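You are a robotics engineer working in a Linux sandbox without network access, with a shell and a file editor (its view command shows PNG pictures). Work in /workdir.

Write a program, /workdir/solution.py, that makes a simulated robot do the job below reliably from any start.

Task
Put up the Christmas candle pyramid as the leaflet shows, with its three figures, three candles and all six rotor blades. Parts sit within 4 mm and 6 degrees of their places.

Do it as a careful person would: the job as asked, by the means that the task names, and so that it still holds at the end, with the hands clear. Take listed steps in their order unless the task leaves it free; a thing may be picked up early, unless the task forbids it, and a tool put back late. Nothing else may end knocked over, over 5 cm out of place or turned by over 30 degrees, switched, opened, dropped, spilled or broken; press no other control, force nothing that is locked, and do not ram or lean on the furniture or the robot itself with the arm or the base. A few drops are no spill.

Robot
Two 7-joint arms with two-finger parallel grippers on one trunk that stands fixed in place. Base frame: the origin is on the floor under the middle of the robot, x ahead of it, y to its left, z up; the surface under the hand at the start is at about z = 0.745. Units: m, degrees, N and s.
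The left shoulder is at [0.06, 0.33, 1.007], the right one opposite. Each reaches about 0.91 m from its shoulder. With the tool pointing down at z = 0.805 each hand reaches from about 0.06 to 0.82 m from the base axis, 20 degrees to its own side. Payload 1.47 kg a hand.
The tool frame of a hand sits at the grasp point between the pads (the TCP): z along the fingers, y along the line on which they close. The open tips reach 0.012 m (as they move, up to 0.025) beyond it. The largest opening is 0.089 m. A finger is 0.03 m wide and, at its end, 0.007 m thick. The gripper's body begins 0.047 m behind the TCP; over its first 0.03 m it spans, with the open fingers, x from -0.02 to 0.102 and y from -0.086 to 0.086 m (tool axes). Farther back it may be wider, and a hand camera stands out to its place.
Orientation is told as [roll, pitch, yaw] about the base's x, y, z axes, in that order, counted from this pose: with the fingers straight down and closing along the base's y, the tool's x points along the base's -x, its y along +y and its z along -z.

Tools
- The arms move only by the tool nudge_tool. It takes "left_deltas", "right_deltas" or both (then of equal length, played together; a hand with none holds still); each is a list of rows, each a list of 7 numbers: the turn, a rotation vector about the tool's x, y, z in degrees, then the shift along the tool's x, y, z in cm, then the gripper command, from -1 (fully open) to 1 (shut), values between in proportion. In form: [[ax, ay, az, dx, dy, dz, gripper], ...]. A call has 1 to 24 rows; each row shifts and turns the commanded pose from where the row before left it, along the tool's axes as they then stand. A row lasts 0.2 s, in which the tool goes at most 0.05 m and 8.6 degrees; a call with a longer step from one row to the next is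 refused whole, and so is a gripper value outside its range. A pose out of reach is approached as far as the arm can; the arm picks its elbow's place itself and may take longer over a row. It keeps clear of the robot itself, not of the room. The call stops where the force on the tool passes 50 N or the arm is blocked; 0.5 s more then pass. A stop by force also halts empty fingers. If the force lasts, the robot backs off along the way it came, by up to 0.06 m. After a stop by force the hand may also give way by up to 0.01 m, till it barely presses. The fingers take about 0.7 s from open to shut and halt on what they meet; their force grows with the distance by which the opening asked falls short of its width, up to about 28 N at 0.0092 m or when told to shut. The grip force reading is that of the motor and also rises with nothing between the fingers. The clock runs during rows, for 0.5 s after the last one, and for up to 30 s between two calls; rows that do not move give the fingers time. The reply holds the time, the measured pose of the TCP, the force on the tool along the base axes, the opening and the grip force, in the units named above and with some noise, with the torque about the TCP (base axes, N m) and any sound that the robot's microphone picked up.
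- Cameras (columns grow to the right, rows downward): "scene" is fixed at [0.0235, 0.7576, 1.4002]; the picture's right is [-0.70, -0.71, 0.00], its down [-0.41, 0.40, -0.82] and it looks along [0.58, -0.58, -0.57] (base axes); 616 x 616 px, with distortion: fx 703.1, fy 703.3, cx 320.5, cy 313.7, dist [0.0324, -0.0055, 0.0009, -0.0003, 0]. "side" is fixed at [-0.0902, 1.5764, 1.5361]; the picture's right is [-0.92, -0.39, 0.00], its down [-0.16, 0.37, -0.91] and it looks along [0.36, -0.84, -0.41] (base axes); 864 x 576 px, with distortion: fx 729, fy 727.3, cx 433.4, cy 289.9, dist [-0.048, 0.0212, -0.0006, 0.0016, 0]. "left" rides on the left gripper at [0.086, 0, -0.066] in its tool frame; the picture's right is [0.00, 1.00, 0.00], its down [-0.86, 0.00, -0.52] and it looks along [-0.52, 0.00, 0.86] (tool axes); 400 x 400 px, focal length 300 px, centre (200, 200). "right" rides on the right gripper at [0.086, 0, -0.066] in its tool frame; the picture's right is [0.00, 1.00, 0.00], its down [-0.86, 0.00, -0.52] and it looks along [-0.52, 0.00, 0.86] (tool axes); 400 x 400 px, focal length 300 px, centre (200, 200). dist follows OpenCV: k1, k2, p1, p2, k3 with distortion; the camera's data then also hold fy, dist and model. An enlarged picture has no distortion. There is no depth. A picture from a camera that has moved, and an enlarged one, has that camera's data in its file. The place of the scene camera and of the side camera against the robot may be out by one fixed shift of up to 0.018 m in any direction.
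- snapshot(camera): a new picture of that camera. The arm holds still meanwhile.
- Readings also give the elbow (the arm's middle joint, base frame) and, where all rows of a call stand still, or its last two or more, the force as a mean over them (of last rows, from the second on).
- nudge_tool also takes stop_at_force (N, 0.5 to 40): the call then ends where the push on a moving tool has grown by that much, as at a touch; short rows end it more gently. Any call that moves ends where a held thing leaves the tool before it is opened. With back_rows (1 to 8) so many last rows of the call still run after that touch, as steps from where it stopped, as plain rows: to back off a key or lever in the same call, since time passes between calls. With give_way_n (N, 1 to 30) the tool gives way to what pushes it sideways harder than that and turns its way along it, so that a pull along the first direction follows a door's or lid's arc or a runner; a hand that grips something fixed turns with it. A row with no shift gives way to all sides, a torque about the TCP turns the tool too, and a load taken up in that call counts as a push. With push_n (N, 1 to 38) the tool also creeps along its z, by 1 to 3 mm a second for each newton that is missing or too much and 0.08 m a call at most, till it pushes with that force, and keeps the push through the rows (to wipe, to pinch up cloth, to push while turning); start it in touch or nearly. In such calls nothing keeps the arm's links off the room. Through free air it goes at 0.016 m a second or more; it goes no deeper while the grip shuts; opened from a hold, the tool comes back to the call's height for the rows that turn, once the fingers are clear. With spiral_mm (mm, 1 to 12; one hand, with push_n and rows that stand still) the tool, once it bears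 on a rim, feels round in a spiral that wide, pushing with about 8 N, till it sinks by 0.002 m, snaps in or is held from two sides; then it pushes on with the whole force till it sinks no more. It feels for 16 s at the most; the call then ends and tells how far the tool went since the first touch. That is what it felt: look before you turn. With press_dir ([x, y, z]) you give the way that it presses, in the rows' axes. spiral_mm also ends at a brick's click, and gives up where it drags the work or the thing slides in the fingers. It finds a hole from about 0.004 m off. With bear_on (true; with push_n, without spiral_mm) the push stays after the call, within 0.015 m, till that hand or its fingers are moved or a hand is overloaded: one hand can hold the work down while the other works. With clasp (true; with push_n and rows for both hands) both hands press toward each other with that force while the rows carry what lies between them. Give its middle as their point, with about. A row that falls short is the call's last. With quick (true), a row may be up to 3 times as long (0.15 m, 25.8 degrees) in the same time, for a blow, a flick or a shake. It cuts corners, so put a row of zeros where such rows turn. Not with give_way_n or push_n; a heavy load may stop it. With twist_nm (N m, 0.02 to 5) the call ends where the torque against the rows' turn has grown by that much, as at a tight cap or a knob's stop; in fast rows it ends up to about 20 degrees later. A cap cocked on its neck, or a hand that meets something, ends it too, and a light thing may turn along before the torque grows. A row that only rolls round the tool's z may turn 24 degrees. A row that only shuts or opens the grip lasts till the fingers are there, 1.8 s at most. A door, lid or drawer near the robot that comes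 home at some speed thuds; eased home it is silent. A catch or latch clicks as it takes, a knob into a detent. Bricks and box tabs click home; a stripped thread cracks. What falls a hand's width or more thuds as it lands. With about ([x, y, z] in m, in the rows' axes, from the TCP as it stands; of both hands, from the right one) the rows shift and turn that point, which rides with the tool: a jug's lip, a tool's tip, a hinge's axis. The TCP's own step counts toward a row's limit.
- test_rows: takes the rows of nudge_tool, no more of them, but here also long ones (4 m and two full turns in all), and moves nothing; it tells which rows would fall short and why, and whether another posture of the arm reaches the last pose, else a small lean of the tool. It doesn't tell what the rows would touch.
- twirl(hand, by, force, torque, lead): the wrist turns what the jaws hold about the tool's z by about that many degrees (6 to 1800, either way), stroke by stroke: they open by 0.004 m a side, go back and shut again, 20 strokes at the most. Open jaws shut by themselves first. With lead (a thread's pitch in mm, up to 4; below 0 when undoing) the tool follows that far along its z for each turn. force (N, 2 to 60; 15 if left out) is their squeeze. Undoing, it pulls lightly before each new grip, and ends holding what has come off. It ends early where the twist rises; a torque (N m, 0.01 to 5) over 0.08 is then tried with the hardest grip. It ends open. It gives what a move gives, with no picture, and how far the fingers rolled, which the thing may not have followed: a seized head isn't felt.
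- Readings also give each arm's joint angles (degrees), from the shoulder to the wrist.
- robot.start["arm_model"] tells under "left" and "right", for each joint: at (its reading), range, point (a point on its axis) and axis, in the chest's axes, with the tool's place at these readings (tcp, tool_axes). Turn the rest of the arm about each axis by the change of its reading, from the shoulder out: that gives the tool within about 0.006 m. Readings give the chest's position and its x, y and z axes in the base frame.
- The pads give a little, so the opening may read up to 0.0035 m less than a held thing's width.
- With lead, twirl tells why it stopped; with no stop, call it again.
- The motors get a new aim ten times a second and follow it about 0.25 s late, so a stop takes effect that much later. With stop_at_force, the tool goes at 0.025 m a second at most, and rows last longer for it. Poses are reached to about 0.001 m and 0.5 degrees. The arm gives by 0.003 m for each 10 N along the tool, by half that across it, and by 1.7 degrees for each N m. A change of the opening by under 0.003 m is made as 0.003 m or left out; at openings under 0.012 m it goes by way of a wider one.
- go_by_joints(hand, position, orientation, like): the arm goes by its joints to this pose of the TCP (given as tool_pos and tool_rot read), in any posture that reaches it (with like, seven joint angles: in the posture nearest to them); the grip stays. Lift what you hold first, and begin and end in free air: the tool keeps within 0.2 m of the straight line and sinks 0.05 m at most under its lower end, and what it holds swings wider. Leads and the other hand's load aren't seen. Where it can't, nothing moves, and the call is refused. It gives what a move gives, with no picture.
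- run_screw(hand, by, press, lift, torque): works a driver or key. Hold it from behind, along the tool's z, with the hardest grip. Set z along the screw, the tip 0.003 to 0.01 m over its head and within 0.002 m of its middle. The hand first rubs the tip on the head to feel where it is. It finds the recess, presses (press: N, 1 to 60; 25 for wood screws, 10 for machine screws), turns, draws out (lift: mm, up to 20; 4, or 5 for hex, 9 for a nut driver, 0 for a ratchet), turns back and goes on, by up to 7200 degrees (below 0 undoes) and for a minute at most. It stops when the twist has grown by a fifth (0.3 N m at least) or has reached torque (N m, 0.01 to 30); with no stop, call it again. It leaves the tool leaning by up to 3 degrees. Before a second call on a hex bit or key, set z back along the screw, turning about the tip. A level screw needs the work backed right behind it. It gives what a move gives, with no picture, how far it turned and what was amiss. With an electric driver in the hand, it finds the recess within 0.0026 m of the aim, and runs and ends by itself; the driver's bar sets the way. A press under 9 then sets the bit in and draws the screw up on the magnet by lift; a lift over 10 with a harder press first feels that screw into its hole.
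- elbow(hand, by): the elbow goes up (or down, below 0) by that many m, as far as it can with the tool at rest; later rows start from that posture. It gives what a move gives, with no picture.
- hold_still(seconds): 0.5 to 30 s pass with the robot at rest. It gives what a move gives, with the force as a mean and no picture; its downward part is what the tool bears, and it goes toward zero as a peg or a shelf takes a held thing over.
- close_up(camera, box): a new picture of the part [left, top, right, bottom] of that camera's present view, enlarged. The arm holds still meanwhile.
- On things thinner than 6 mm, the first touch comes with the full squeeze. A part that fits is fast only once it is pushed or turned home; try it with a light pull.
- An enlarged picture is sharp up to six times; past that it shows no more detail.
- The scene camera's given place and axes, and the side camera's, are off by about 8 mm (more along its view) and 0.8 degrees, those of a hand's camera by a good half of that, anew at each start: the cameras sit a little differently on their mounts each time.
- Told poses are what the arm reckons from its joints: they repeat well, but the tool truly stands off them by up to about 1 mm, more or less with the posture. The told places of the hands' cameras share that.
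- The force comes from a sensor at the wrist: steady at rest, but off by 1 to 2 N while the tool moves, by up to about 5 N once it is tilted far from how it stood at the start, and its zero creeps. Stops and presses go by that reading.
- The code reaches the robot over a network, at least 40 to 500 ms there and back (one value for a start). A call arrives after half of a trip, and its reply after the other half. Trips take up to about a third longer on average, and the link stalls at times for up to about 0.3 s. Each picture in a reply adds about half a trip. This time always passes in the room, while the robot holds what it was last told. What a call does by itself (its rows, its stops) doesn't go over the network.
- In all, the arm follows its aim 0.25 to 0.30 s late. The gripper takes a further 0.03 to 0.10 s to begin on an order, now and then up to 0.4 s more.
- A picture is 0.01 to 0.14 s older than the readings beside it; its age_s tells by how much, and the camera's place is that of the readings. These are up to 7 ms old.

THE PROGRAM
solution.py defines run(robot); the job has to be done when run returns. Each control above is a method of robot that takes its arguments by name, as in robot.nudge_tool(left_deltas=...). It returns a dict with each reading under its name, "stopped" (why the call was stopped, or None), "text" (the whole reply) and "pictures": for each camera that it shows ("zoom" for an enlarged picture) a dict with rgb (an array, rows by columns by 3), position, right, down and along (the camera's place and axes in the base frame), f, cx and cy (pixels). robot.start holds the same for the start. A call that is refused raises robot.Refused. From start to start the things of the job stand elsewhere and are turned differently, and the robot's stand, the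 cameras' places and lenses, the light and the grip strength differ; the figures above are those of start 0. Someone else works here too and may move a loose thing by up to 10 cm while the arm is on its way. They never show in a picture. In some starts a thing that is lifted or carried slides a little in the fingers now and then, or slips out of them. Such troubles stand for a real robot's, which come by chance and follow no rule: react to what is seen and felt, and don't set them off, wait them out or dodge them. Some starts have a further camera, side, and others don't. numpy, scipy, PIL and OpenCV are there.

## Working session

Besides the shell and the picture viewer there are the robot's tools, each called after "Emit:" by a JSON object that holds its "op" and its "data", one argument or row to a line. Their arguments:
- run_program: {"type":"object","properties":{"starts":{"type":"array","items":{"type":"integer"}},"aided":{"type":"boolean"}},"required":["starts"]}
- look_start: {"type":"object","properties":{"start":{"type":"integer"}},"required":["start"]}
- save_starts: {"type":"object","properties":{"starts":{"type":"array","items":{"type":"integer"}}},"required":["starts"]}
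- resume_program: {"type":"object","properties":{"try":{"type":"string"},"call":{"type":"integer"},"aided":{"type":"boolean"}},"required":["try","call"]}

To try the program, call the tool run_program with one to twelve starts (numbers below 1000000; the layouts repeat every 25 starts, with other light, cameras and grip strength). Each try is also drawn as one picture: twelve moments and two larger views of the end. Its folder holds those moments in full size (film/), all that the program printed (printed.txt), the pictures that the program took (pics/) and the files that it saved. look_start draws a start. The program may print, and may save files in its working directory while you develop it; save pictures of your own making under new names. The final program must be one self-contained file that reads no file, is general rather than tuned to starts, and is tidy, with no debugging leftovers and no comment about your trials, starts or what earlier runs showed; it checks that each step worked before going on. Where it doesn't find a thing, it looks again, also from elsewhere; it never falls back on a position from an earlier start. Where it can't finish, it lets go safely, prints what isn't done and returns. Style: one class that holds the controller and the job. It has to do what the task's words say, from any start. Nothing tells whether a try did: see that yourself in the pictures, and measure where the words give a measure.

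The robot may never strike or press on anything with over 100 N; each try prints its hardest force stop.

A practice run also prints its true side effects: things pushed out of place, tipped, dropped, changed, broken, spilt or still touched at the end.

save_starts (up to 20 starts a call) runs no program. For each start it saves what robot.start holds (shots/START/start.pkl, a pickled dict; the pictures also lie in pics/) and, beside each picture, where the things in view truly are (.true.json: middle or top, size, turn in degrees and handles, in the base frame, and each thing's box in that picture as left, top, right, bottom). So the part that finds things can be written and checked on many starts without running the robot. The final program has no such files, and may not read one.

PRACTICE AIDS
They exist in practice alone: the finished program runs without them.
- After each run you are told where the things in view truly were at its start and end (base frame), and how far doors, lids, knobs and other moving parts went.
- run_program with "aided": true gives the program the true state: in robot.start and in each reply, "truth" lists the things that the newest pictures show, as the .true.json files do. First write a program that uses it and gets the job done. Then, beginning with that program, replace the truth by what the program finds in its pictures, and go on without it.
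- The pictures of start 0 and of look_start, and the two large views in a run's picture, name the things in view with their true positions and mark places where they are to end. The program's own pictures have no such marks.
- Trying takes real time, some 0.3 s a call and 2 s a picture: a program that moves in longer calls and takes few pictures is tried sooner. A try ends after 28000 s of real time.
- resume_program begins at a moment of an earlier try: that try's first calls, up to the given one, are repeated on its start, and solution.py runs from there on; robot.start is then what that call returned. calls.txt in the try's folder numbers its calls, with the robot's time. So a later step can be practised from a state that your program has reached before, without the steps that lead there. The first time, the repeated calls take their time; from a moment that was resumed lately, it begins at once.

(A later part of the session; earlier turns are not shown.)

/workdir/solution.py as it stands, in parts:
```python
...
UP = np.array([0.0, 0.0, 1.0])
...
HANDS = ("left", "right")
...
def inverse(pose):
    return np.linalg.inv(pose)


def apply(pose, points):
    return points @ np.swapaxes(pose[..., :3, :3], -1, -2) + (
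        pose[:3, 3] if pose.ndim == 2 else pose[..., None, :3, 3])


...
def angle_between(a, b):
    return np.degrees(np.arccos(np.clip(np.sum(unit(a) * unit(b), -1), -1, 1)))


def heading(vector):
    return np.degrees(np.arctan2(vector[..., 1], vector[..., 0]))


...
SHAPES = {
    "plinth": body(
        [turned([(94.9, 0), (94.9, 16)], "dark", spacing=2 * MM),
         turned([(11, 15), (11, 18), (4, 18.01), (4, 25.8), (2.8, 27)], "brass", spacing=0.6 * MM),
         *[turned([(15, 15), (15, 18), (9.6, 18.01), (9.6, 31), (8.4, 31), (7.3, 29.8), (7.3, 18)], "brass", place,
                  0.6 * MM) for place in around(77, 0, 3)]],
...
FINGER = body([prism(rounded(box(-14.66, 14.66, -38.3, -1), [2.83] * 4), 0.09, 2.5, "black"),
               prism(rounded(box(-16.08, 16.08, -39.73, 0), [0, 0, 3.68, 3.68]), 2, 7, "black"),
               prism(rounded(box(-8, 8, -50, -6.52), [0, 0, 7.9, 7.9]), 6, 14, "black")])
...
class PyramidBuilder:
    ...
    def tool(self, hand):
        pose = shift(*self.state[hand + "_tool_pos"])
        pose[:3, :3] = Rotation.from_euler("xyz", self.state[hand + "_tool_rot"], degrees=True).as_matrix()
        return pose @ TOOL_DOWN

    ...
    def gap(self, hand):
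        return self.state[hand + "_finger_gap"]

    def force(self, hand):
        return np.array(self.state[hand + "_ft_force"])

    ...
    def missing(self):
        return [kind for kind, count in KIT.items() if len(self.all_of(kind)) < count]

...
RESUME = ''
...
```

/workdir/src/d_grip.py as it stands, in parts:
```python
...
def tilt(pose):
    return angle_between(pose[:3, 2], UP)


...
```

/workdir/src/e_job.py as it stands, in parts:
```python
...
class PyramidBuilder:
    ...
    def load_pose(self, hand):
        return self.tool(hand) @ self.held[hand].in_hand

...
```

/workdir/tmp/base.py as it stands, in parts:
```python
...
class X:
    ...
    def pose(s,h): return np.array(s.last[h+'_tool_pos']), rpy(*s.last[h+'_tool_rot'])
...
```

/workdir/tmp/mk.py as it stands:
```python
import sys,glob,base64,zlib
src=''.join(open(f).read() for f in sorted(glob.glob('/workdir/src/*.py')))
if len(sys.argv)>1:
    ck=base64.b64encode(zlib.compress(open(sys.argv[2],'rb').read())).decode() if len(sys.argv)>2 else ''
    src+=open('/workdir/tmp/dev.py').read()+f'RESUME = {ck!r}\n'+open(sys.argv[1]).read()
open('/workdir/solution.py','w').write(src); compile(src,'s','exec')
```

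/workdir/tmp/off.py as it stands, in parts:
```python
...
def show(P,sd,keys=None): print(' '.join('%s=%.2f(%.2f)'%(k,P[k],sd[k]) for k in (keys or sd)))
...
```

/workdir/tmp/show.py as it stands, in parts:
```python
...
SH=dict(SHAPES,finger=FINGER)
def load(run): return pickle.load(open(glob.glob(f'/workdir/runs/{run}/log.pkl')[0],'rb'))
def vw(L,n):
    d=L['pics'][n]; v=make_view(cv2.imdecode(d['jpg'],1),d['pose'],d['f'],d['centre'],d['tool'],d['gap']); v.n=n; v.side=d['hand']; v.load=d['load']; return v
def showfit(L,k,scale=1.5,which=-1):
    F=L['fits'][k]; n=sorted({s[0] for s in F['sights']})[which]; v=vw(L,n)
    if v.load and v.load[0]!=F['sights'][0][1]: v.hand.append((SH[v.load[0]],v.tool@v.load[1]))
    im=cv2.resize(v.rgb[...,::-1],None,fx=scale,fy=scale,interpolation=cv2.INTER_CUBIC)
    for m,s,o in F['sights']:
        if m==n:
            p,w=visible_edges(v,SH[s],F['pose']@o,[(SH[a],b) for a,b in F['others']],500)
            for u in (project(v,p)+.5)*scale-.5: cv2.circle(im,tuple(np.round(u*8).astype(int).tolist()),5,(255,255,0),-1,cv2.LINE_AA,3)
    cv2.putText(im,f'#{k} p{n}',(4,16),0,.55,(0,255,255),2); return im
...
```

```bash
cd /workdir && cat > tmp/dev.py <<'E'


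# ======================================================== development only
import pickle, time, traceback, base64, zlib
TRACE = open('trace.txt', 'w'); PICS = []; FITS = []; T0 = time.time(); CALLS = [0]; B = [None]; TRUTH = {}
def p6(T): return ' '.join(f'{v:.1f}' for v in np.r_[T[:3, 3] * 1e3, Rotation.from_matrix(T[:3, :3]).as_euler('xyz', degrees=True)])
def log(*a): print(f'[{CALLS[0]} {time.time() - T0:.0f}s c{time.process_time():.0f}]', *a, file=TRACE, flush=True)
class Proxy:
    def __init__(s, r): s.r = r; s.start = r.start; s.Refused = r.Refused
    def __getattr__(s, n):
        def call(**k):
            CALLS[0] += 1
            try: out = getattr(s.r, n)(**k)
            except s.Refused as e: log('   REFUSED', n, str(e)[:300]); raise
            if out.get('stopped'): log('   stop', n, str(out['stopped'])[:70], [out[h + '_ft_force'] for h in HANDS if h + '_deltas' in k or k.get('hand') == h])
            if 'truth' in out and out['pictures']: TRUTH[CALLS[0]] = out['truth']
            heard = [l for l in out['text'].split('\n') if any(w in l for w in ('heard', 'sound', 'thud', 'click', 'crack'))]
            if heard: log('   SOUND', heard)
            return out
        return call
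NAMES = {id(s): k for k, s in SHAPES.items()}; NAMES[id(FINGER)] = 'finger'
_fit = fit; QUIET = [0]
def fit(sights, pose, spread, frame=None, others=(), search=True):
    out, sup = _fit(sights, pose, spread, frame, others, search)
    if sights and not QUIET[0] and NAMES[id(sights[0][1])] != 'finger':
        d = out @ inverse(pose); m = apply(pose, sights[0][1].middle)
        log(f'  fit#{len(FITS)}', NAMES[id(sights[0][1])], 'p', sorted({v.n for v, _, _ in sights}), f'sup {sup:.2f} by', ((apply(d, m) - m) * 1e3).round(1), Rotation.from_matrix(d[:3, :3]).as_rotvec(degrees=True).round(1), '->', p6(out))
        FITS.append(dict(sights=[(v.n, NAMES[id(s)], o) for v, s, o in sights], start=pose, pose=out, spread=spread, frame=frame, others=[(NAMES[id(s)], p) for s, p in others]))
    return out, sup
def brief(ts): return [(t.kind[:7], round(float(t.merit), 2), *(t.pose[:3, 3] * 1e3).round().astype(int).tolist(), round(tilt(t.pose))) for t in ts]
def quiet(f, tell):
    def g(*a):
        QUIET[0] += 1
        try: out = f(*a)
        finally: QUIET[0] -= 1
        if not QUIET[0]: tell(out, *a)
        return out
    return g
detect = quiet(detect, lambda o, kind, views, *a: log('  detect', kind, [v.n for v in views][::max(1, len(views) - 1)], [b[1:] for b in brief(o[:a[3] + 1])]))
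in_racks = quiet(in_racks, lambda o, *a: log('  racks', brief(o)))
appraise = quiet(appraise, lambda o, *a: log('  appraise', brief([o])))
def wrap(name, before=None, after=None):
    if not hasattr(PyramidBuilder, name): return
    old = getattr(PyramidBuilder, name)
    def new(s, *a, **k):
        if before: before(s, *a, **k)
        try: out = old(s, *a, **k)
        except Setback as e:
            if not hasattr(e, 'told'): e.told = 1; log('SETBACK in', name, ':', e)
            raise
        if after: after(s, out, *a, **k)
        return out
    setattr(PyramidBuilder, name, new)
def keep(s, v, hand, points=None):
    v.n = len(PICS); PICS.append(dict(jpg=cv2.imencode('.png', v.rgb)[1], pose=v.pose, f=v.f, centre=v.centre, tool=v.tool, gap=v.gap, hand=hand, call=CALLS[0], load=(s.held[hand].kind, s.held[hand].in_hand.copy()) if s.held[hand] else None))
wrap('picture', after=keep)
wrap('calibrate', after=lambda s, o, h: log('calibrate', h, round(o[1], 2), p6(o[0])))
def desc(T): return f'az{heading(T[:3, 2]):.0f} lean{angle_between(T[:3, 2], -UP):.0f}{"" if T[2, 0] > -.05 else " camlow"}'
wrap('take', before=lambda s, p: log('TAKE', p.thing.kind, p6(p.thing.pose), p.hand, f'cost {p.cost:.1f} w{p.width * 1e3:.0f}', desc(p.thing.pose @ p.grip), '' if p.stop is None else 'STOP ' + p6(p.stop)), after=lambda s, o, p: log('  lifted gap', s.gap(p.hand), 'F', s.force(p.hand)))
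def off(s, h, g): return p6(inverse(g) @ s.load_pose(h))
wrap('insert', before=lambda s, h, g: log('  insert', desc(s.tool(h)), 'seat', p6(g), 'from', off(s, h, g), 'F', s.force(h)), after=lambda s, o, h, g: log('  inserted', o, off(s, h, g), 'F', s.force(h)))
wrap('put_down', before=lambda s, h: log('PUTDOWN', s.held[h].kind))
wrap('verify', after=lambda s, o, h, t, *a: log('  VERIFIED', t.kind, t.parent is not None))
wrap('enter', after=lambda s, o, t, v: any(t is x for x in s.things) and log('  ENTER', brief([t]), 'seated' if t.parent else ''))
wrap('search', before=lambda s: log('SEARCH', s.missing(), len(s.clues)))
wrap('lose', before=lambda s, t: log('LOSE', t.kind))
wrap('look_again', before=lambda s, t: log('LOOK AGAIN', t.kind))
for n in ('place', 'move', 'swing', 'nudge', 'outlook', 'fetch', 'check_load'): wrap(n)
def state_of(b):
    ix = {id(t): i for i, t in enumerate(b.things)}
    d = {k: v for k, v in b.__dict__.items() if k not in ('robot', 'state', 'things', 'held', 'busy_with')}
    d['things'] = [{**{k: v for k, v in t.__dict__.items() if k != 'shape'}, 'parent': ix.get(id(t.parent))} for t in b.things]
    d['held'] = {h: ix.get(id(t)) for h, t in b.held.items()}; d['calls'] = CALLS[0]
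    return d
def checkpoint(b, tag=''):
    pickle.dump(state_of(b), open(f'ck{CALLS[0]}.pkl', 'wb')); dump(b) if len(PICS) > getattr(dump, 'n', 0) + 25 else None
def dump(b):
    dump.n = len(PICS); pickle.dump(dict(pics=PICS, fits=FITS, state=state_of(b), truth=TRUTH), open('log.pkl', 'wb'))
def restore(robot, d):
    b = PyramidBuilder(robot) if 'arm_model' in robot.start else PyramidBuilder.__new__(PyramidBuilder)
    CALLS[0] = d.pop('calls'); b.__dict__.update(d); b.robot = robot; b.state = robot.start; b.busy_with = None
    b.things = [Record(shape=SHAPES[t['kind']], **t) for t in d['things']]
    for t in b.things: t.parent = None if t.parent is None else b.things[t.parent]
    b.held = {h: None if i is None else b.things[i] for h, i in d['held'].items()}
    return b
STEPS = [0]; SETBACKS = []
class Enough(Exception): pass
def before_step(s):
    checkpoint(s); STEPS[0] += 1
    if len(SETBACKS) >= MOST_SETBACKS or time.time() - T0 > MOST_TIME or DONE(s): raise Enough()
wrap('advance', before=before_step)
wrap('recover', before=lambda s: SETBACKS.append(1))
MOST_SETBACKS = 8; MOST_TIME = 4000; DONE = lambda s: False
def run(robot):
    robot = Proxy(robot)
    b = B[0] = restore(robot, pickle.loads(zlib.decompress(base64.b64decode(RESUME)))) if RESUME else PyramidBuilder(robot)
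    if RESUME: b.get_ready = lambda: None
    try: main(b)
    except Enough: log('ENOUGH'); print('dev stop')
    except BaseException: log(traceback.format_exc()); print(traceback.format_exc()[-300:])
    finally: dump(b); log('end')
E
cat > tmp/m1.py <<'E'
def main(b):
    b.run()
E
python3 - <<'E'
import re
s=open('/workdir/tmp/show.py').read()
s=s.replace("v.load=d['load']; return v","v.load=[(SH[d['load'][0]],v.tool@d['load'][1])] if d['load'] else []; v.held=d['load'] and d['load'][0]; return v")
s=s.replace("    if v.load and v.load[0]!=F['sights'][0][1]: v.hand.append((SH[v.load[0]],v.tool@v.load[1]))\n","    if v.held==F['sights'][0][1]: v.load=[]\n")
open('/workdir/tmp/show.py','w').write(s)
E
python3 tmp/mk.py tmp/m1.py && wc solution.py
```

```text
  1831  12294 101323 solution.py
```

Emit:
{"op": "run_program", "data": {
  "starts": [45,25,27,46],
  "aided": true
}}

```text
start 45: the program ran to its end; ended at 1202 s after 728 calls; force stops 0; side effects: py blade2 is still touched; picture: runs/017_start45/film.png
truly, at the start (base frame, m): pyramid plinth middle [0.607, 0.101, 0.76], turned -84.0 degrees; turntable middle [0.611, 0.302, 0.768], turned -88.0 degrees; wooden snowman middle [0.578, -0.035, 0.774], turned -20.0 degrees; wooden fir middle [0.496, -0.196, 0.782], turned -90.0 degrees; wooden fir middle [0.496, -0.278, 0.782], turned -90.0 degrees; slim red candle middle [0.523, -0.091, 0.778], turned 36.0 degrees; turned pillar middle [0.696, 0.468, 0.815], turned -88.0 degrees; slim red candle middle [0.496, -0.155, 0.778], turned -90.0 degrees; turned pillar middle [0.699, 0.408, 0.815], turned -88.0 degrees; slim red candle middle [0.496, -0.237, 0.778], turned -90.0 degrees; turned pillar middle [0.701, 0.348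, 0.815], turned -88.0 degrees; pyramid shaft middle [0.703, 0.288, 0.812], turned -88.0 degrees; three-armed yoke middle [0.553, 0.42, 0.755], turned -88.0 degrees; rotor hub middle [0.515, 0.291, 0.774], turned -88.0 degrees; rotor blade middle [0.698, -0.113, 0.767], turned -90.0 degrees; rotor blade middle [0.761, -0.048, 0.752], turned 90.0 degrees
truly, at the end (base frame, m): pyramid plinth middle [0.608, 0.1, 0.76], turned -84.0 degrees; turntable middle [0.608, 0.101, 0.78], turned -106.0 degrees; wooden snowman middle [0.578, 0.109, 0.795], turned 19.0 degrees; wooden fir middle [0.631, 0.123, 0.796], turned -151.0 degrees; wooden fir middle [0.616, 0.07, 0.796], turned -91.0 degrees; slim red candle middle [0.531, 0.092, 0.79], turned 36.0 degrees; turned pillar middle [0.674, 0.107, 0.814], turned -99.0 degrees; slim red candle middle [0.653, 0.038, 0.79], turned -85.0 degrees; turned pillar middle [0.581, 0.04, 0.814], turned -84.0 degrees; slim red candle middle [0.639, 0.17, 0.79], turned -102.0 degrees; turned pillar middle [0.569, 0.154, 0.814], turned -84.0 degrees; pyramid shaft middle [0.608, 0.101, 0.838], turned -91.0 degrees; three-armed yoke middle [0.625, 0.102, 0.87], turned -84.0 degrees; rotor hub middle [0.608, 0.101, 0.912], turned -136.0 degrees; rotor blade middle [0.562, 0.056, 0.903], turned -136.0 degrees; rotor blade middle [0.575, 0.344, 0.758], turned 46.0 degrees
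Setback: the candle did not go in.
Setback: the fingers did not close on the yoke.
Setback: the yoke is not where it was.
Setback: the left arm could not take its way.
Setback: the left arm could not take its way.
Setback: the left arm could not take its way.
Setback: the blade did not go in.
Setback: there is no place for the blade.
dev stop

start 25: the program ran to its end; ended at 508 s after 284 calls; force stops 0; side effects: none; picture: runs/017_start25/film.png
truly, at the start (base frame, m): pyramid plinth middle [0.703, 0.133, 0.76], turned 0.0 degrees; turntable middle [0.616, 0.346, 0.768], turned -89.0 degrees; wooden snowman middle [0.438, -0.006, 0.756], turned 93.0 degrees; wooden fir middle [0.408, -0.131, 0.756], turned 89.0 degrees; wooden fir middle [0.444, -0.197, 0.757], turned 88.0 degrees; slim red candle middle [0.624, 0.014, 0.772], turned -27.0 degrees; turned pillar middle [0.707, 0.509, 0.815], turned -89.0 degrees; slim red candle middle [0.528, -0.03, 0.778], turned 7.0 degrees; turned pillar middle [0.708, 0.449, 0.815], turned -89.0 degrees; slim red candle middle [0.682, -0.113, 0.778], turned -160.0 degrees; turned pillar middle [0.708, 0.389, 0.815], turned -89.0 degrees; pyramid shaft middle [0.709, 0.329, 0.812], turned -89.0 degrees; three-armed yoke middle [0.562, 0.465, 0.755], turned -89.0 degrees; rotor hub middle [0.521, 0.337, 0.774], turned -89.0 degrees; rotor blade middle [0.734, -0.044, 0.755], turned 36.0 degrees; rotor blade middle [0.755, -0.207, 0.755], turned -9.0 degrees
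truly, at the end (base frame, m): pyramid plinth middle [0.703, 0.133, 0.76], turned 0.0 degrees; turntable middle [0.704, 0.132, 0.78], turned -69.0 degrees; wooden snowman middle [0.729, 0.112, 0.795], turned -142.0 degrees; wooden fir middle [0.804, 0.069, 0.756], turned -76.0 degrees; wooden fir middle [0.709, 0.164, 0.796], turned -169.0 degrees; slim red candle middle [0.624, 0.014, 0.772], turned -27.0 degrees; turned pillar middle [0.707, 0.509, 0.815], turned -89.0 degrees; slim red candle middle [0.528, -0.03, 0.778], turned 7.0 degrees; turned pillar middle [0.708, 0.449, 0.815], turned -89.0 degrees; slim red candle middle [0.682, -0.113, 0.778], turned -160.0 degrees; turned pillar middle [0.708, 0.389, 0.815], turned -89.0 degrees; pyramid shaft middle [0.709, 0.329, 0.812], turned -89.0 degrees; three-armed yoke middle [0.562, 0.465, 0.755], turned -89.0 degrees; rotor hub middle [0.521, 0.337, 0.774], turned -89.0 degrees; rotor blade middle [0.734, -0.044, 0.755], turned 36.0 degrees; rotor blade middle [0.755, -0.207, 0.755], turned -9.0 degrees
Setback: the fir slipped out of the fingers.
Setback: the left arm could not take its way.
Setback: the left arm could not take its way.
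Setback: the left arm could not take its way.
Setback: no grip suits the fir.
Setback: no grip suits the fir.
Setback: no grip suits the fir.
Setback: no grip suits the fir.
dev stop

start 27: the program ran to its end; ended at 791 s after 534 calls; force stops 0; side effects: none; picture: runs/017_start27/film.png
truly, at the start (base frame, m): pyramid plinth middle [0.688, 0.055, 0.76], turned -90.0 degrees; turntable middle [0.603, 0.249, 0.768], turned -98.0 degrees; wooden snowman middle [0.465, -0.036, 0.756], turned 6.0 degrees; wooden fir middle [0.414, -0.261, 0.756], turned -100.0 degrees; wooden fir middle [0.525, -0.406, 0.756], turned 35.0 degrees; slim red candle middle [0.496, -0.122, 0.778], turned -90.0 degrees; turned pillar middle [0.716, 0.397, 0.815], turned -98.0 degrees; slim red candle middle [0.528, -0.185, 0.778], turned 170.0 degrees; turned pillar middle [0.708, 0.338, 0.815], turned -98.0 degrees; slim red candle middle [0.496, -0.287, 0.778], turned -90.0 degrees; turned pillar middle [0.7, 0.278, 0.815], turned -98.0 degrees; pyramid shaft middle [0.692, 0.219, 0.812], turned -98.0 degrees; three-armed yoke middle [0.566, 0.375, 0.755], turned -98.0 degrees; rotor hub middle [0.507, 0.254, 0.774], turned -98.0 degrees; rotor blade middle [0.728, -0.175, 0.754], turned -158.0 degrees; rotor blade middle [0.783, -0.293, 0.752], turned -140.0 degrees
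truly, at the end (base frame, m): pyramid plinth middle [0.689, 0.056, 0.76], turned -90.0 degrees; turntable middle [0.689, 0.056, 0.78], turned -116.0 degrees; wooden snowman middle [0.453, -0.162, 0.756], turned 174.0 degrees; wooden fir middle [0.414, -0.261, 0.756], turned -100.0 degrees; wooden fir middle [0.691, 0.024, 0.796], turned -91.0 degrees; slim red candle middle [0.496, -0.122, 0.778], turned -90.0 degrees; turned pillar middle [0.716, 0.397, 0.815], turned -98.0 degrees; slim red candle middle [0.528, -0.185, 0.778], turned 170.0 degrees; turned pillar middle [0.708, 0.338, 0.815], turned -98.0 degrees; slim red candle middle [0.496, -0.287, 0.778], turned -90.0 degrees; turned pillar middle [0.7, 0.278, 0.815], turned -98.0 degrees; pyramid shaft middle [0.692, 0.219, 0.812], turned -98.0 degrees; three-armed yoke middle [0.566, 0.375, 0.755], turned -98.0 degrees; rotor hub middle [0.507, 0.254, 0.774], turned -98.0 degrees; rotor blade middle [0.728, -0.175, 0.754], turned -158.0 degrees; rotor blade middle [0.783, -0.293, 0.752], turned -140.0 degrees
Setback: the snowman did not go in.
Setback: the snowman did not go in.
Setback: the snowman did not go in.
Setback: the snowman slipped out of the fingers.
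Setback: the left arm could not take its way.
Setback: the left arm could not take its way.
Setback: the left arm could not take its way.
Setback: the left arm could not take its way.
dev stop

start 46: the program ran to its end; ended at 1031 s after 657 calls; force stops 0; side effects: py blade0 is still touched; picture: runs/017_start46/film.png
truly, at the start (base frame, m): pyramid plinth middle [0.654, 0.168, 0.76], turned -85.0 degrees; turntable middle [0.608, 0.353, 0.768], turned -90.0 degrees; wooden snowman middle [0.496, -0.063, 0.781], turned -90.0 degrees; wooden fir middle [0.496, -0.146, 0.782], turned -90.0 degrees; wooden fir middle [0.496, -0.228, 0.782], turned -90.0 degrees; slim red candle middle [0.453, -0.081, 0.772], turned 161.0 degrees; turned pillar middle [0.7, 0.515, 0.815], turned -90.0 degrees; slim red candle middle [0.51, 0.013, 0.772], turned 16.0 degrees; turned pillar middle [0.7, 0.455, 0.815], turned -90.0 degrees; slim red candle middle [0.496, -0.187, 0.778], turned -90.0 degrees; turned pillar middle [0.7, 0.395, 0.815], turned -90.0 degrees; pyramid shaft middle [0.7, 0.335, 0.812], turned -90.0 degrees; three-armed yoke middle [0.555, 0.473, 0.755], turned -90.0 degrees; rotor hub middle [0.512, 0.345, 0.774], turned -90.0 degrees; rotor blade middle [0.759, -0.019, 0.756], turned -136.0 degrees; rotor blade middle [0.713, -0.237, 0.757], turned -109.0 degrees
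truly, at the end (base frame, m): pyramid plinth middle [0.655, 0.168, 0.76], turned -84.0 degrees; turntable middle [0.655, 0.168, 0.78], turned -105.0 degrees; wooden snowman middle [0.625, 0.176, 0.795], turned 14.0 degrees; wooden fir middle [0.678, 0.191, 0.796], turned 14.0 degrees; wooden fir middle [0.663, 0.138, 0.796], turned -91.0 degrees; slim red candle middle [0.579, 0.16, 0.79], turned 169.0 degrees; turned pillar middle [0.615, 0.221, 0.814], turned -85.0 degrees; slim red candle middle [0.687, 0.238, 0.79], turned 73.0 degrees; turned pillar middle [0.626, 0.107, 0.814], turned -85.0 degrees; slim red candle middle [0.7, 0.105, 0.79], turned -70.0 degrees; turned pillar middle [0.72, 0.173, 0.814], turned -84.0 degrees; pyramid shaft middle [0.653, 0.167, 0.839], turned -90.0 degrees; three-armed yoke middle [0.669, 0.168, 0.87], turned -84.0 degrees; rotor hub middle [0.649, 0.164, 0.913], turned -58.0 degrees; rotor blade middle [0.76, -0.019, 0.792], turned -136.0 degrees; rotor blade middle [0.587, 0.163, 0.897], turned -179.0 degrees
Setback: the fingers did not close on the snowman.
Setback: the fingers did not close on the snowman.
Setback: the candle did not go in.
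Setback: the right arm found no free way.
Setback: the right arm found no free way.
Setback: the right arm found no free way.
Setback: the right arm found no free way.
Setback: the right arm found no free way.
dev stop
```

```bash
cd /workdir && grep -v "fit#" runs/017_start45/trace.txt | cut -c1-210
```

```text
[17 26s c6] calibrate right 0.8 9.5 1.0 -3.5 -0.1 0.3 0.1
[29 53s c8] calibrate left 0.78 1.2 -0.2 -2.0 -0.1 -0.4 -0.3
[29 53s c8] SEARCH ['plinth', 'frame tray', 'blade tray', 'leaflet', 'turntable', 'hub', 'yoke', 'blade', 'candle', 'fir', 'snowman', 'pillar', 'shaft'] 0
[58 136s c20]   detect plinth [8, 17] [(0.25, 608, 100, 747, 0)]
[58 138s c21]   ENTER [('plinth', 0.25, 608, 100, 747, 0)] 
[58 168s c30]   detect frame tray [8, 17] [(0.31, 601, 374, 746, 0), (0.21, 601, -175, 746, 0)]
[58 169s c31]   ENTER [('frame t', 0.31, 601, 374, 746, 0)] 
[58 190s c39]   detect blade tray [8, 17] [(0.28, 601, -175, 746, 0)]
[58 191s c40]   ENTER [('blade t', 0.28, 601, -175, 746, 0)] 
[58 200s c45]   detect leaflet [8, 17] [(0.34, 842, 94, 747, 0), (0.13, 850, 156, 746, 0)]
[58 201s c45]   ENTER [('leaflet', 0.34, 842, 94, 747, 0)] 
[87 338s c63]   racks [('blade', 0.32, 698, -68, 766, 4), ('blade', 0.25, 633, -67, 765, 3), ('blade', 0.23, 567, -67, 765, 3), ('blade', 0.21, 567, -190, 765, 3), ('shaft', 0.15, 705, 286, 751, 0), ('fir', 0.1
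[87 339s c63]   ENTER [('blade', 0.32, 698, -68, 766, 4)] 
[87 341s c64]   ENTER [('blade', 0.25, 633, -67, 765, 3)] 
[87 342s c64]   ENTER [('blade', 0.23, 567, -67, 765, 3)] 
[87 343s c65]   ENTER [('blade', 0.21, 567, -190, 765, 3)] 
[87 344s c65]   ENTER [('shaft', 0.15, 705, 286, 751, 0)] 
[87 345s c65]   ENTER [('fir', 0.14, 497, -196, 751, 1)] 
[87 347s c66]   ENTER [('fir', 0.12, 497, -279, 751, 1)] 
[87 348s c66]   ENTER [('candle', 0.12, 497, -157, 751, 2)] 
[87 349s c67]   ENTER [('candle', 0.12, 497, -237, 752, 1)] 
[87 350s c67]   ENTER [('pillar', 0.09, 699, 468, 751, 0)] 
[87 351s c67]   ENTER [('pillar', 0.08, 701, 407, 751, 0)] 
[87 352s c68]   ENTER [('pillar', 0.07, 703, 347, 752, 0)] 
[87 377s c77]   detect turntable [8, 22] [(0.29, 612, 301, 751, 1)]
[87 379s c78]   ENTER [('turntab', 0.29, 612, 301, 751, 1)] 
[87 415s c90]   detect hub [8, 22] [(0.2, 516, 290, 751, 2)]
[87 417s c91]   ENTER [('hub', 0.2, 516, 290, 751, 2)] 
[87 447s c103]   detect yoke [8, 22] [(0.21, 537, 419, 751, 1), (0.05, 538, 419, 762, 21)]
[87 448s c104]   ENTER [('yoke', 0.21, 537, 419, 751, 1)] 
[87 466s c113]   detect blade [8, 22] [(0.38, 622, -286, 762, 34), (0.33, 764, -94, 756, 34)]
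[87 467s c114]   ENTER [('blade', 0.38, 622, -286, 762, 34)] 
[87 468s c114]   ENTER [('blade', 0.33, 764, -94, 756, 34)] 
[87 479s c122]   detect candle [8, 22] [(0.23, 523, -91, 751, 0), (0.02, 525, -91, 805, 124)]
[87 480s c122]   ENTER [('candle', 0.23, 523, -91, 751, 0)] 
[87 484s c127]   detect snowman [8, 22] [(0.18, 579, -35, 745, 1), (0.04, 1012, -71, 754, 71)]
[87 485s c127]   ENTER [('snowman', 0.18, 579, -35, 745, 1)] 
[87 485s c127] TAKE turntable 611.9 301.3 751.3 -0.8 -0.3 62.4 left cost 0.8 w22 az104 lean15 
[101 532s c128]   lifted gap 0.0203 F [ 0.3  0.6 -1.2]
[111 559s c131]   insert az98 lean15 seat 609.5 101.2 763.4 0.0 -0.1 50.7 from 0.3 -0.0 13.1 0.1 -0.2 -0.1 F [ 0.1  1.1 -0.9]
[113 564s c131]    stop nudge_tool stopped in row 9 (left hand): the force on the tool changed by as much [[0.2, 0.9, -0.7]]
[115 570s c131]    stop nudge_tool stopped in row 12 (left hand): the force on the tool changed by as muc [[0.6, 1.1, 0.2]]
[115 570s c131]   inserted True 0.1 0.3 -0.3 0.1 -0.2 -0.1 F [0.6 1.1 0.2]
[118 575s c131]   VERIFIED turntable True
[118 576s c132] TAKE fir 496.6 -195.9 751.0 0.6 0.5 -0.0 left cost 1.2 w23 az-76 lean14 
[133 598s c133]   lifted gap 0.0224 F [-0.6  0.8  0.1]
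[143 617s c137]   insert az-136 lean15 seat 631.3 123.9 766.3 0.2 -0.0 -61.6 from 0.0 -0.0 12.4 -0.2 -0.2 -0.2 F [-0.1  1.5  0.1]
[145 621s c137]    stop nudge_tool stopped in row 13 (left hand): the force on the tool changed by as muc [[-0.3, 1.2, 0.5]]
[145 621s c137]   inserted True -0.1 -0.1 -0.2 -0.3 -0.2 -0.2 F [-0.3  1.2  0.5]
[148 624s c137] LOOK AGAIN fir
[165 644s c138]   VERIFIED fir True
[165 645s c139] TAKE fir 496.9 -278.6 750.9 0.9 0.1 -0.1 left cost 1.4 w23 az-74 lean14 
[178 669s c139]   lifted gap 0.0224 F [-0.8  1.   0.3]
[187 699s c142]   insert az-76 lean14 seat 615.2 70.1 766.4 0.4 -0.0 -1.5 from -0.3 -0.1 11.5 0.1 0.2 0.0 F [-0.7  0.9  0.6]
[189 706s c142]    stop nudge_tool stopped in row 14 (left hand): the force on the tool changed by as muc [[-0.2, 1.0, 1.1]]
[189 706s c142]   inserted True -0.0 -0.6 0.2 0.1 0.1 0.0 F [-0.2  1.   1.1]
[192 712s c143]   VERIFIED fir True
[192 712s c143] TAKE snowman 579.3 -35.0 744.9 0.2 0.6 -135.1 left cost 0.9 w18 az-73 lean15 
[202 733s c144]   lifted gap 0.0199 F [-0.6  0.7  0.1]
[214 763s c146]   insert az-38 lean14 seat 577.4 109.6 766.5 0.0 0.1 -91.6 from 0.2 -0.2 12.7 -0.2 -0.1 0.0 F [-0.4  0.8  0.2]
[216 770s c146]    stop nudge_tool stopped in row 15 (left hand): the force on the tool changed by as muc [[-0.1, 0.7, 1.2]]
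[216 770s c146]   inserted True 0.6 -0.4 -0.8 -0.2 -0.1 0.0 F [-0.1  0.7  1.2]
[219 774s c146] LOOK AGAIN snowman
[234 795s c147]   VERIFIED snowman True
[234 796s c148] TAKE candle 497.4 -157.0 751.0 -2.3 -0.8 -0.2 left cost 0.8 w14 az-49 lean17 
[248 814s c148]   lifted gap 0.0136 F [-0.2  0.9  0.3]
[258 835s c150]   insert az-39 lean15 seat 652.4 37.8 763.0 0.2 -0.0 5.8 from 0.0 0.9 17.1 0.1 0.2 0.2 F [-0.3  0.8  0.4]
[260 844s c150]    stop nudge_tool stopped in row 20 (left hand): the force on the tool changed by as muc [[0.3, -0.4, 1.1]]
[260 844s c150]   inserted True -0.7 0.0 0.3 -0.0 0.2 0.2 F [ 0.3 -0.4  1.1]
[263 849s c151]   VERIFIED candle True
[263 849s c151] TAKE candle 497.1 -236.7 751.9 1.1 -0.5 -0.0 left cost 0.8 w14 az-56 lean14 
[275 871s c151]   lifted gap 0.014 F [-0.5  0.9  0.5]
[285 893s c153]   insert az-53 lean14 seat 639.3 170.9 763.1 0.0 -0.1 5.9 from 0.0 0.0 16.8 -0.1 -0.3 0.1 F [-0.2  0.8  0.6]
[287 902s c153]    stop nudge_tool stopped in row 19 (left hand): the force on the tool changed by as muc [[-0.1, 1.5, 0.6]]
[287 902s c153]   inserted True -0.3 -0.2 -0.3 -0.0 -0.2 0.1 F [-0.1  1.5  0.6]
[290 907s c153]   VERIFIED candle True
[290 907s c153] TAKE candle 523.5 -91.2 751.5 0.0 0.3 6.3 left cost 0.8 w14 az-39 lean15 
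[303 935s c154]   lifted gap 0.0136 F [-0.2  0.9  0.7]
[312 953s c155]   insert az-40 lean14 seat 531.1 93.0 762.9 -0.0 -0.1 5.6 from -0.4 0.3 17.0 -0.1 0.0 0.2 F [-0.5  0.9  0.5]
[314 957s c155]    stop nudge_tool stopped in row 9 (left hand): the force on the tool changed by as much [[-0.4, 0.6, 0.6]]
[316 961s c155]    stop nudge_tool stopped in row 6 (left hand): the force on the tool changed by as much [[-0.8, 1.4, 0.7]]
[318 966s c155]    stop nudge_tool stopped in row 7 (left hand): the force on the tool changed by as much [[-0.7, 1.5, 0.8]]
[322 973s c155]    stop nudge_tool stopped in row 10 (left hand): the force on the tool changed by as muc [[-0.3, 1.1, 0.7]]
[324 976s c155]    stop nudge_tool stopped in row 5 (left hand): the force on the tool changed by as much [[0.0, 1.3, 0.5]]
[326 980s c155]    stop nudge_tool stopped in row 7 (left hand): the force on the tool changed by as much [[-0.3, 0.9, 0.2]]
[330 987s c155]    stop nudge_tool stopped in row 10 (left hand): the force on the tool changed by as muc [[-0.1, 0.9, 0.8]]
[332 991s c155]    stop nudge_tool stopped in row 5 (left hand): the force on the tool changed by as much [[-0.2, 1.0, 0.9]]
[334 996s c155]    stop nudge_tool stopped in row 8 (left hand): the force on the tool changed by as much [[-1.0, 1.2, 1.2]]
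[338 1007s c155]    stop nudge_tool stopped in row 11 (left hand): the force on the tool changed by as muc [[-0.4, 0.9, 0.9]]
[340 1012s c155]    stop nudge_tool stopped in row 6 (left hand): the force on the tool changed by as much [[-0.4, 1.0, 0.4]]
[342 1020s c155]    stop nudge_tool stopped in row 7 (left hand): the force on the tool changed by as much [[-0.8, 1.1, 1.2]]
[346 1034s c155]    stop nudge_tool stopped in row 12 (left hand): the force on the tool changed by as muc [[-0.8, 1.7, 0.4]]
[348 1042s c155]    stop nudge_tool stopped in row 6 (left hand): the force on the tool changed by as much [[-0.8, 1.5, 0.8]]
[350 1049s c155]    stop nudge_tool stopped in row 7 (left hand): the force on the tool changed by as much [[-0.2, 1.4, 0.8]]
[354 1059s c155]    stop nudge_tool stopped in row 11 (left hand): the force on the tool changed by as muc [[-0.6, 1.0, 0.5]]
[356 1063s c155]    stop nudge_tool stopped in row 5 (left hand): the force on the tool changed by as much [[-0.3, 1.0, 0.4]]
[358 1071s c155]    stop nudge_tool stopped in row 7 (left hand): the force on the tool changed by as much [[-0.7, 1.2, 0.9]]
[361 1078s c155]   inserted False 1.0 -1.3 28.3 -0.2 -0.2 0.2 F [-0.2  1.1  0.6]
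[361 1078s c155] SETBACK in place : the candle did not go in
[368 1098s c156]   insert az-39 lean15 seat 531.2 92.5 763.1 0.0 -0.1 5.9 from -0.2 -0.4 16.3 0.3 0.1 0.1 F [-0.4  1.4  0.3]
[371 1105s c156]    stop nudge_tool stopped in row 7 (left hand): the force on the tool changed by as much [[-0.3, 1.4, 0.9]]
[374 1118s c156]    stop nudge_tool stopped in row 20 (left hand): the force on the tool changed by as muc [[0.6, 1.1, 1.1]]
[374 1118s c156]   inserted True -0.7 0.1 0.1 0.2 0.0 0.1 F [0.6 1.1 1.1]
[377 1126s c156]   VERIFIED candle True
[377 1126s c157] TAKE pillar 698.6 467.7 751.0 0.1 -0.4 2.1 left cost 0.7 w14 az17 lean15 
[388 1151s c157]   lifted gap 0.0136 F [ 0.1  1.1 -0.2]
[402 1181s c159]   insert az5 lean15 seat 674.5 106.6 751.3 -0.0 -0.0 -9.1 from -0.2 -0.3 13.8 -0.0 -0.0 0.0 F [ 0.   0.6 -0.1]
[405 1187s c159]    stop nudge_tool stopped in row 17 (left hand): the force on the tool changed by as muc [[-0.3, 0.5, 0.7]]
[405 1187s c159]   inserted True 0.2 -0.2 -1.8 0.0 -0.1 0.0 F [-0.3  0.5  0.7]
[408 1192s c160]   VERIFIED pillar True
[408 1193s c160] TAKE pillar 700.5 407.3 751.5 -0.0 -0.4 1.9 left cost 0.7 w14 az2 lean15 
[421 1209s c160]   lifted gap 0.014 F [ 0.1  0.8 -0.1]
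[431 1234s c162]   insert az4 lean15 seat 581.6 39.7 751.0 -0.0 -0.0 5.8 from 0.2 -0.1 14.2 -0.1 -0.2 0.1 F [-0.4  0.6  0.3]
[433 1241s c162]    stop nudge_tool stopped in row 10 (left hand): the force on the tool changed by as muc [[-0.6, 1.1, 0.1]]
[435 1251s c162]   inserted True 0.3 -0.2 -2.6 -0.0 -0.2 0.1 F [-0.9  1.4  3.4]
[438 1258s c162]   VERIFIED pillar True
[438 1258s c162] TAKE pillar 702.8 346.9 751.9 -0.1 -0.3 2.1 left cost 0.7 w14 az2 lean15 
[450 1284s c163]   lifted gap 0.014 F [-0.4  0.7  0.3]
[459 1307s c164]   insert az6 lean15 seat 570.3 153.5 751.1 0.0 0.1 5.9 from -0.0 0.4 14.6 0.1 0.0 -0.0 F [0.  1.1 0.2]
[462 1318s c164]    stop nudge_tool stopped in row 16 (left hand): the force on the tool changed by as muc [[0.3, 0.5, 0.7]]
[462 1318s c164]   inserted True -0.5 0.1 -1.4 0.1 0.0 -0.0 F [0.3 0.5 0.7]
[465 1324s c164]   VERIFIED pillar True
[465 1324s c165] TAKE shaft 704.6 286.4 750.9 -0.2 -0.2 2.4 left cost 0.7 w10 az2 lean15 
[477 1349s c165]   lifted gap 0.0101 F [0.1 0.7 0. ]
[487 1378s c167]   insert az-1 lean15 seat 608.7 100.1 777.2 0.1 0.0 -1.1 from -0.3 0.3 23.4 0.1 -0.1 -0.1 F [-0.4  0.6 -0.2]
[491 1393s c167]   inserted True 0.7 0.4 -0.9 0.1 0.0 -0.1 F [-1.2  1.2  1.9]
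[494 1398s c167]   VERIFIED shaft True
[494 1398s c167] TAKE yoke 537.3 418.6 751.2 0.4 0.3 2.3 left cost 2.0 w16 az-59 lean4 
[509 1419s c168] SETBACK in take : the fingers did not close on the yoke
[509 1419s c168] TAKE yoke 536.7 419.3 751.2 -0.0 0.3 2.2 left cost 3.0 w16 az-61 lean5 
[512 1422s c169] LOSE yoke
[512 1422s c169] SETBACK in take : the yoke is not where it was
[512 1422s c169] SEARCH ['yoke'] 1
[524 1441s c170]   racks []
[524 1442s c172]   detect yoke [99, 101] [(0.21, 593, 391, 750, 1), (0.05, 592, 391, 764, 25)]
[524 1443s c172]   ENTER [('yoke', 0.21, 593, 391, 750, 1)] 
[524 1443s c172] TAKE yoke 592.8 390.6 750.4 -0.1 0.8 -119.4 left cost 2.8 w16 az-57 lean15 
[535 1470s c172]   lifted gap 0.0161 F [-0.5  1.3  0.3]
[543 1493s c175]   insert az-55 lean15 seat 608.0 100.5 867.7 0.1 -0.0 -114.1 from -0.1 0.3 37.1 -0.2 -0.2 0.1 F [-0.5  1.1  0.4]
[546 1511s c175]   inserted True 0.3 0.1 -1.7 0.1 -0.2 -0.0 F [-0.3  1.2  1.6]
[549 1516s c175]   VERIFIED yoke True
[549 1517s c175] TAKE hub 516.2 289.6 751.4 1.6 1.0 -147.0 left cost 0.9 w16 az102 lean14 
[564 1547s c176]   lifted gap 0.0161 F [ 0.9  2.  -0.4]
[572 1566s c178]   insert az64 lean15 seat 610.4 100.5 889.2 0.0 0.2 164.1 from -0.0 -0.2 15.4 -0.2 -0.1 0.3 F [ 0.8  1.6 -0.4]
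[575 1578s c178]    stop nudge_tool stopped in row 18 (left hand): the force on the tool changed by as muc [[0.2, 1.2, 1.1]]
[575 1578s c178]   inserted True -0.2 -0.0 -0.2 -0.2 -0.1 0.3 F [0.2 1.2 1.1]
[578 1585s c178]   VERIFIED hub True
[578 1585s c179] TAKE blade 622.3 -286.0 761.9 -33.8 7.4 32.7 left cost 3.1 w9 az-41 lean34 
[589 1608s c180]   lifted gap 0.0091 F [-0.4  0.5  0.9]
[601 1637s c182]   insert az43 lean18 seat 622.8 113.4 903.3 -0.3 -0.3 44.4 from 0.3 -0.1 15.7 -0.1 -0.1 0.0 F [0.1 1.  0.3]
[603 1647s c182]    stop nudge_tool stopped in row 16 (left hand): the force on the tool changed by as muc [[0.2, 1.2, 1.3]]
[605 1656s c182]    stop nudge_tool stopped in row 7 (left hand): the force on the tool changed by as much [[0.2, 1.2, 1.1]]
[607 1664s c182]   inserted True 0.0 -0.4 1.2 -0.2 0.1 0.1 F [0.7 1.3 5.5]
[610 1671s c182]   VERIFIED blade True
[610 1673s c184] TAKE blade 764.1 -93.9 756.2 -33.4 7.9 90.1 right cost 7.1 w13 az86 lean37 STOP 545.1 310.2 764.4 -32.0 10.0 45.0
[625 1706s c184]   lifted gap 0.0091 F [-0.7  0.3  0.1]
[625 1706s c184] PUTDOWN blade
[631 1723s c185]    stop nudge_tool stopped in row 11 (right hand): the force on the tool changed by as mu [[-0.6, 1.0, 1.7]]
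[633 1726s c185] TAKE blade 545.7 309.7 762.4 -32.1 9.5 45.1 left cost 3.4 w9 az-32 lean32 
[649 1747s c186]   lifted gap 0.0091 F [-0.8  0.   0.6]
[651 1751s c187]    REFUSED go_by_joints it found no way there; nothing moved
[651 1751s c187] SETBACK in swing : the left arm could not take its way
[652 1752s c187]    REFUSED go_by_joints it found no way there; nothing moved
[652 1752s c187] SETBACK in swing : the left arm could not take its way
[653 1753s c188]    REFUSED go_by_joints it found no way there; nothing moved
[653 1753s c188] SETBACK in swing : the left arm could not take its way
[653 1753s c188] PUTDOWN blade
[656 1760s c188]    stop nudge_tool stopped in row 11 (left hand): the force on the tool changed by as muc [[-1.5, 0.3, 1.0]]
[658 1763s c188] TAKE blade 698.4 -67.7 766.1 -2.7 2.4 -89.8 right cost 2.6 w9 az99 lean18 
[673 1798s c189]   lifted gap 0.0091 F [-0.6  0.4 -0.4]
[682 1828s c192]   insert az42 lean8 seat 598.0 89.2 906.3 -0.5 -6.3 -135.2 from 0.7 0.2 14.6 -0.1 -0.2 0.2 F [-0.7  0.6 -0.1]
[685 1842s c192]   inserted True -0.7 0.6 -2.8 -0.1 -0.1 0.2 F [-0.8  0.3  0.6]
[688 1851s c193]   VERIFIED blade True
[688 1852s c193] TAKE blade 632.7 -67.4 765.2 -1.2 2.5 -89.8 right cost 3.9 w9 az91 lean48 
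[701 1893s c195]   lifted gap 0.0088 F [-0.5  0.  -0.1]
[709 1923s c200]   insert az106 lean54 seat 614.7 81.8 903.1 0.2 0.1 -75.1 from 0.3 -0.3 14.6 -0.0 0.2 -0.2 F [-0.4  0.4  0. ]
[712 1933s c200]    stop nudge_tool stopped in row 5 (right hand): the force on the tool changed by as muc [[-0.4, 0.2, 1.7]]
[714 1942s c200]    stop nudge_tool stopped in row 6 (right hand): the force on the tool changed by as muc [[-0.2, 0.0, 1.6]]
[717 1951s c200]    stop nudge_tool stopped in row 6 (right hand): the force on the tool changed by as muc [[-0.2, 0.0, 2.0]]
[720 1960s c200]    stop nudge_tool stopped in row 6 (right hand): the force on the tool changed by as muc [[-0.6, 0.2, 1.9]]
[723 1970s c200]    stop nudge_tool stopped in row 5 (right hand): the force on the tool changed by as muc [[-0.4, -0.1, 1.8]]
[726 1982s c200]    stop nudge_tool stopped in row 5 (right hand): the force on the tool changed by as muc [[-0.3, 0.4, 1.5]]
[728 1989s c200]   inserted False 0.2 -0.2 26.7 0.2 -0.1 -0.2 F [-0.3  0.3 -0.1]
[728 1989s c200] SETBACK in place : the blade did not go in
[728 1989s c200] PUTDOWN blade
[728 1990s c200] SETBACK in put_down : there is no place for the blade
[728 1990s c200] ENOUGH
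[728 1990s c200] end
```

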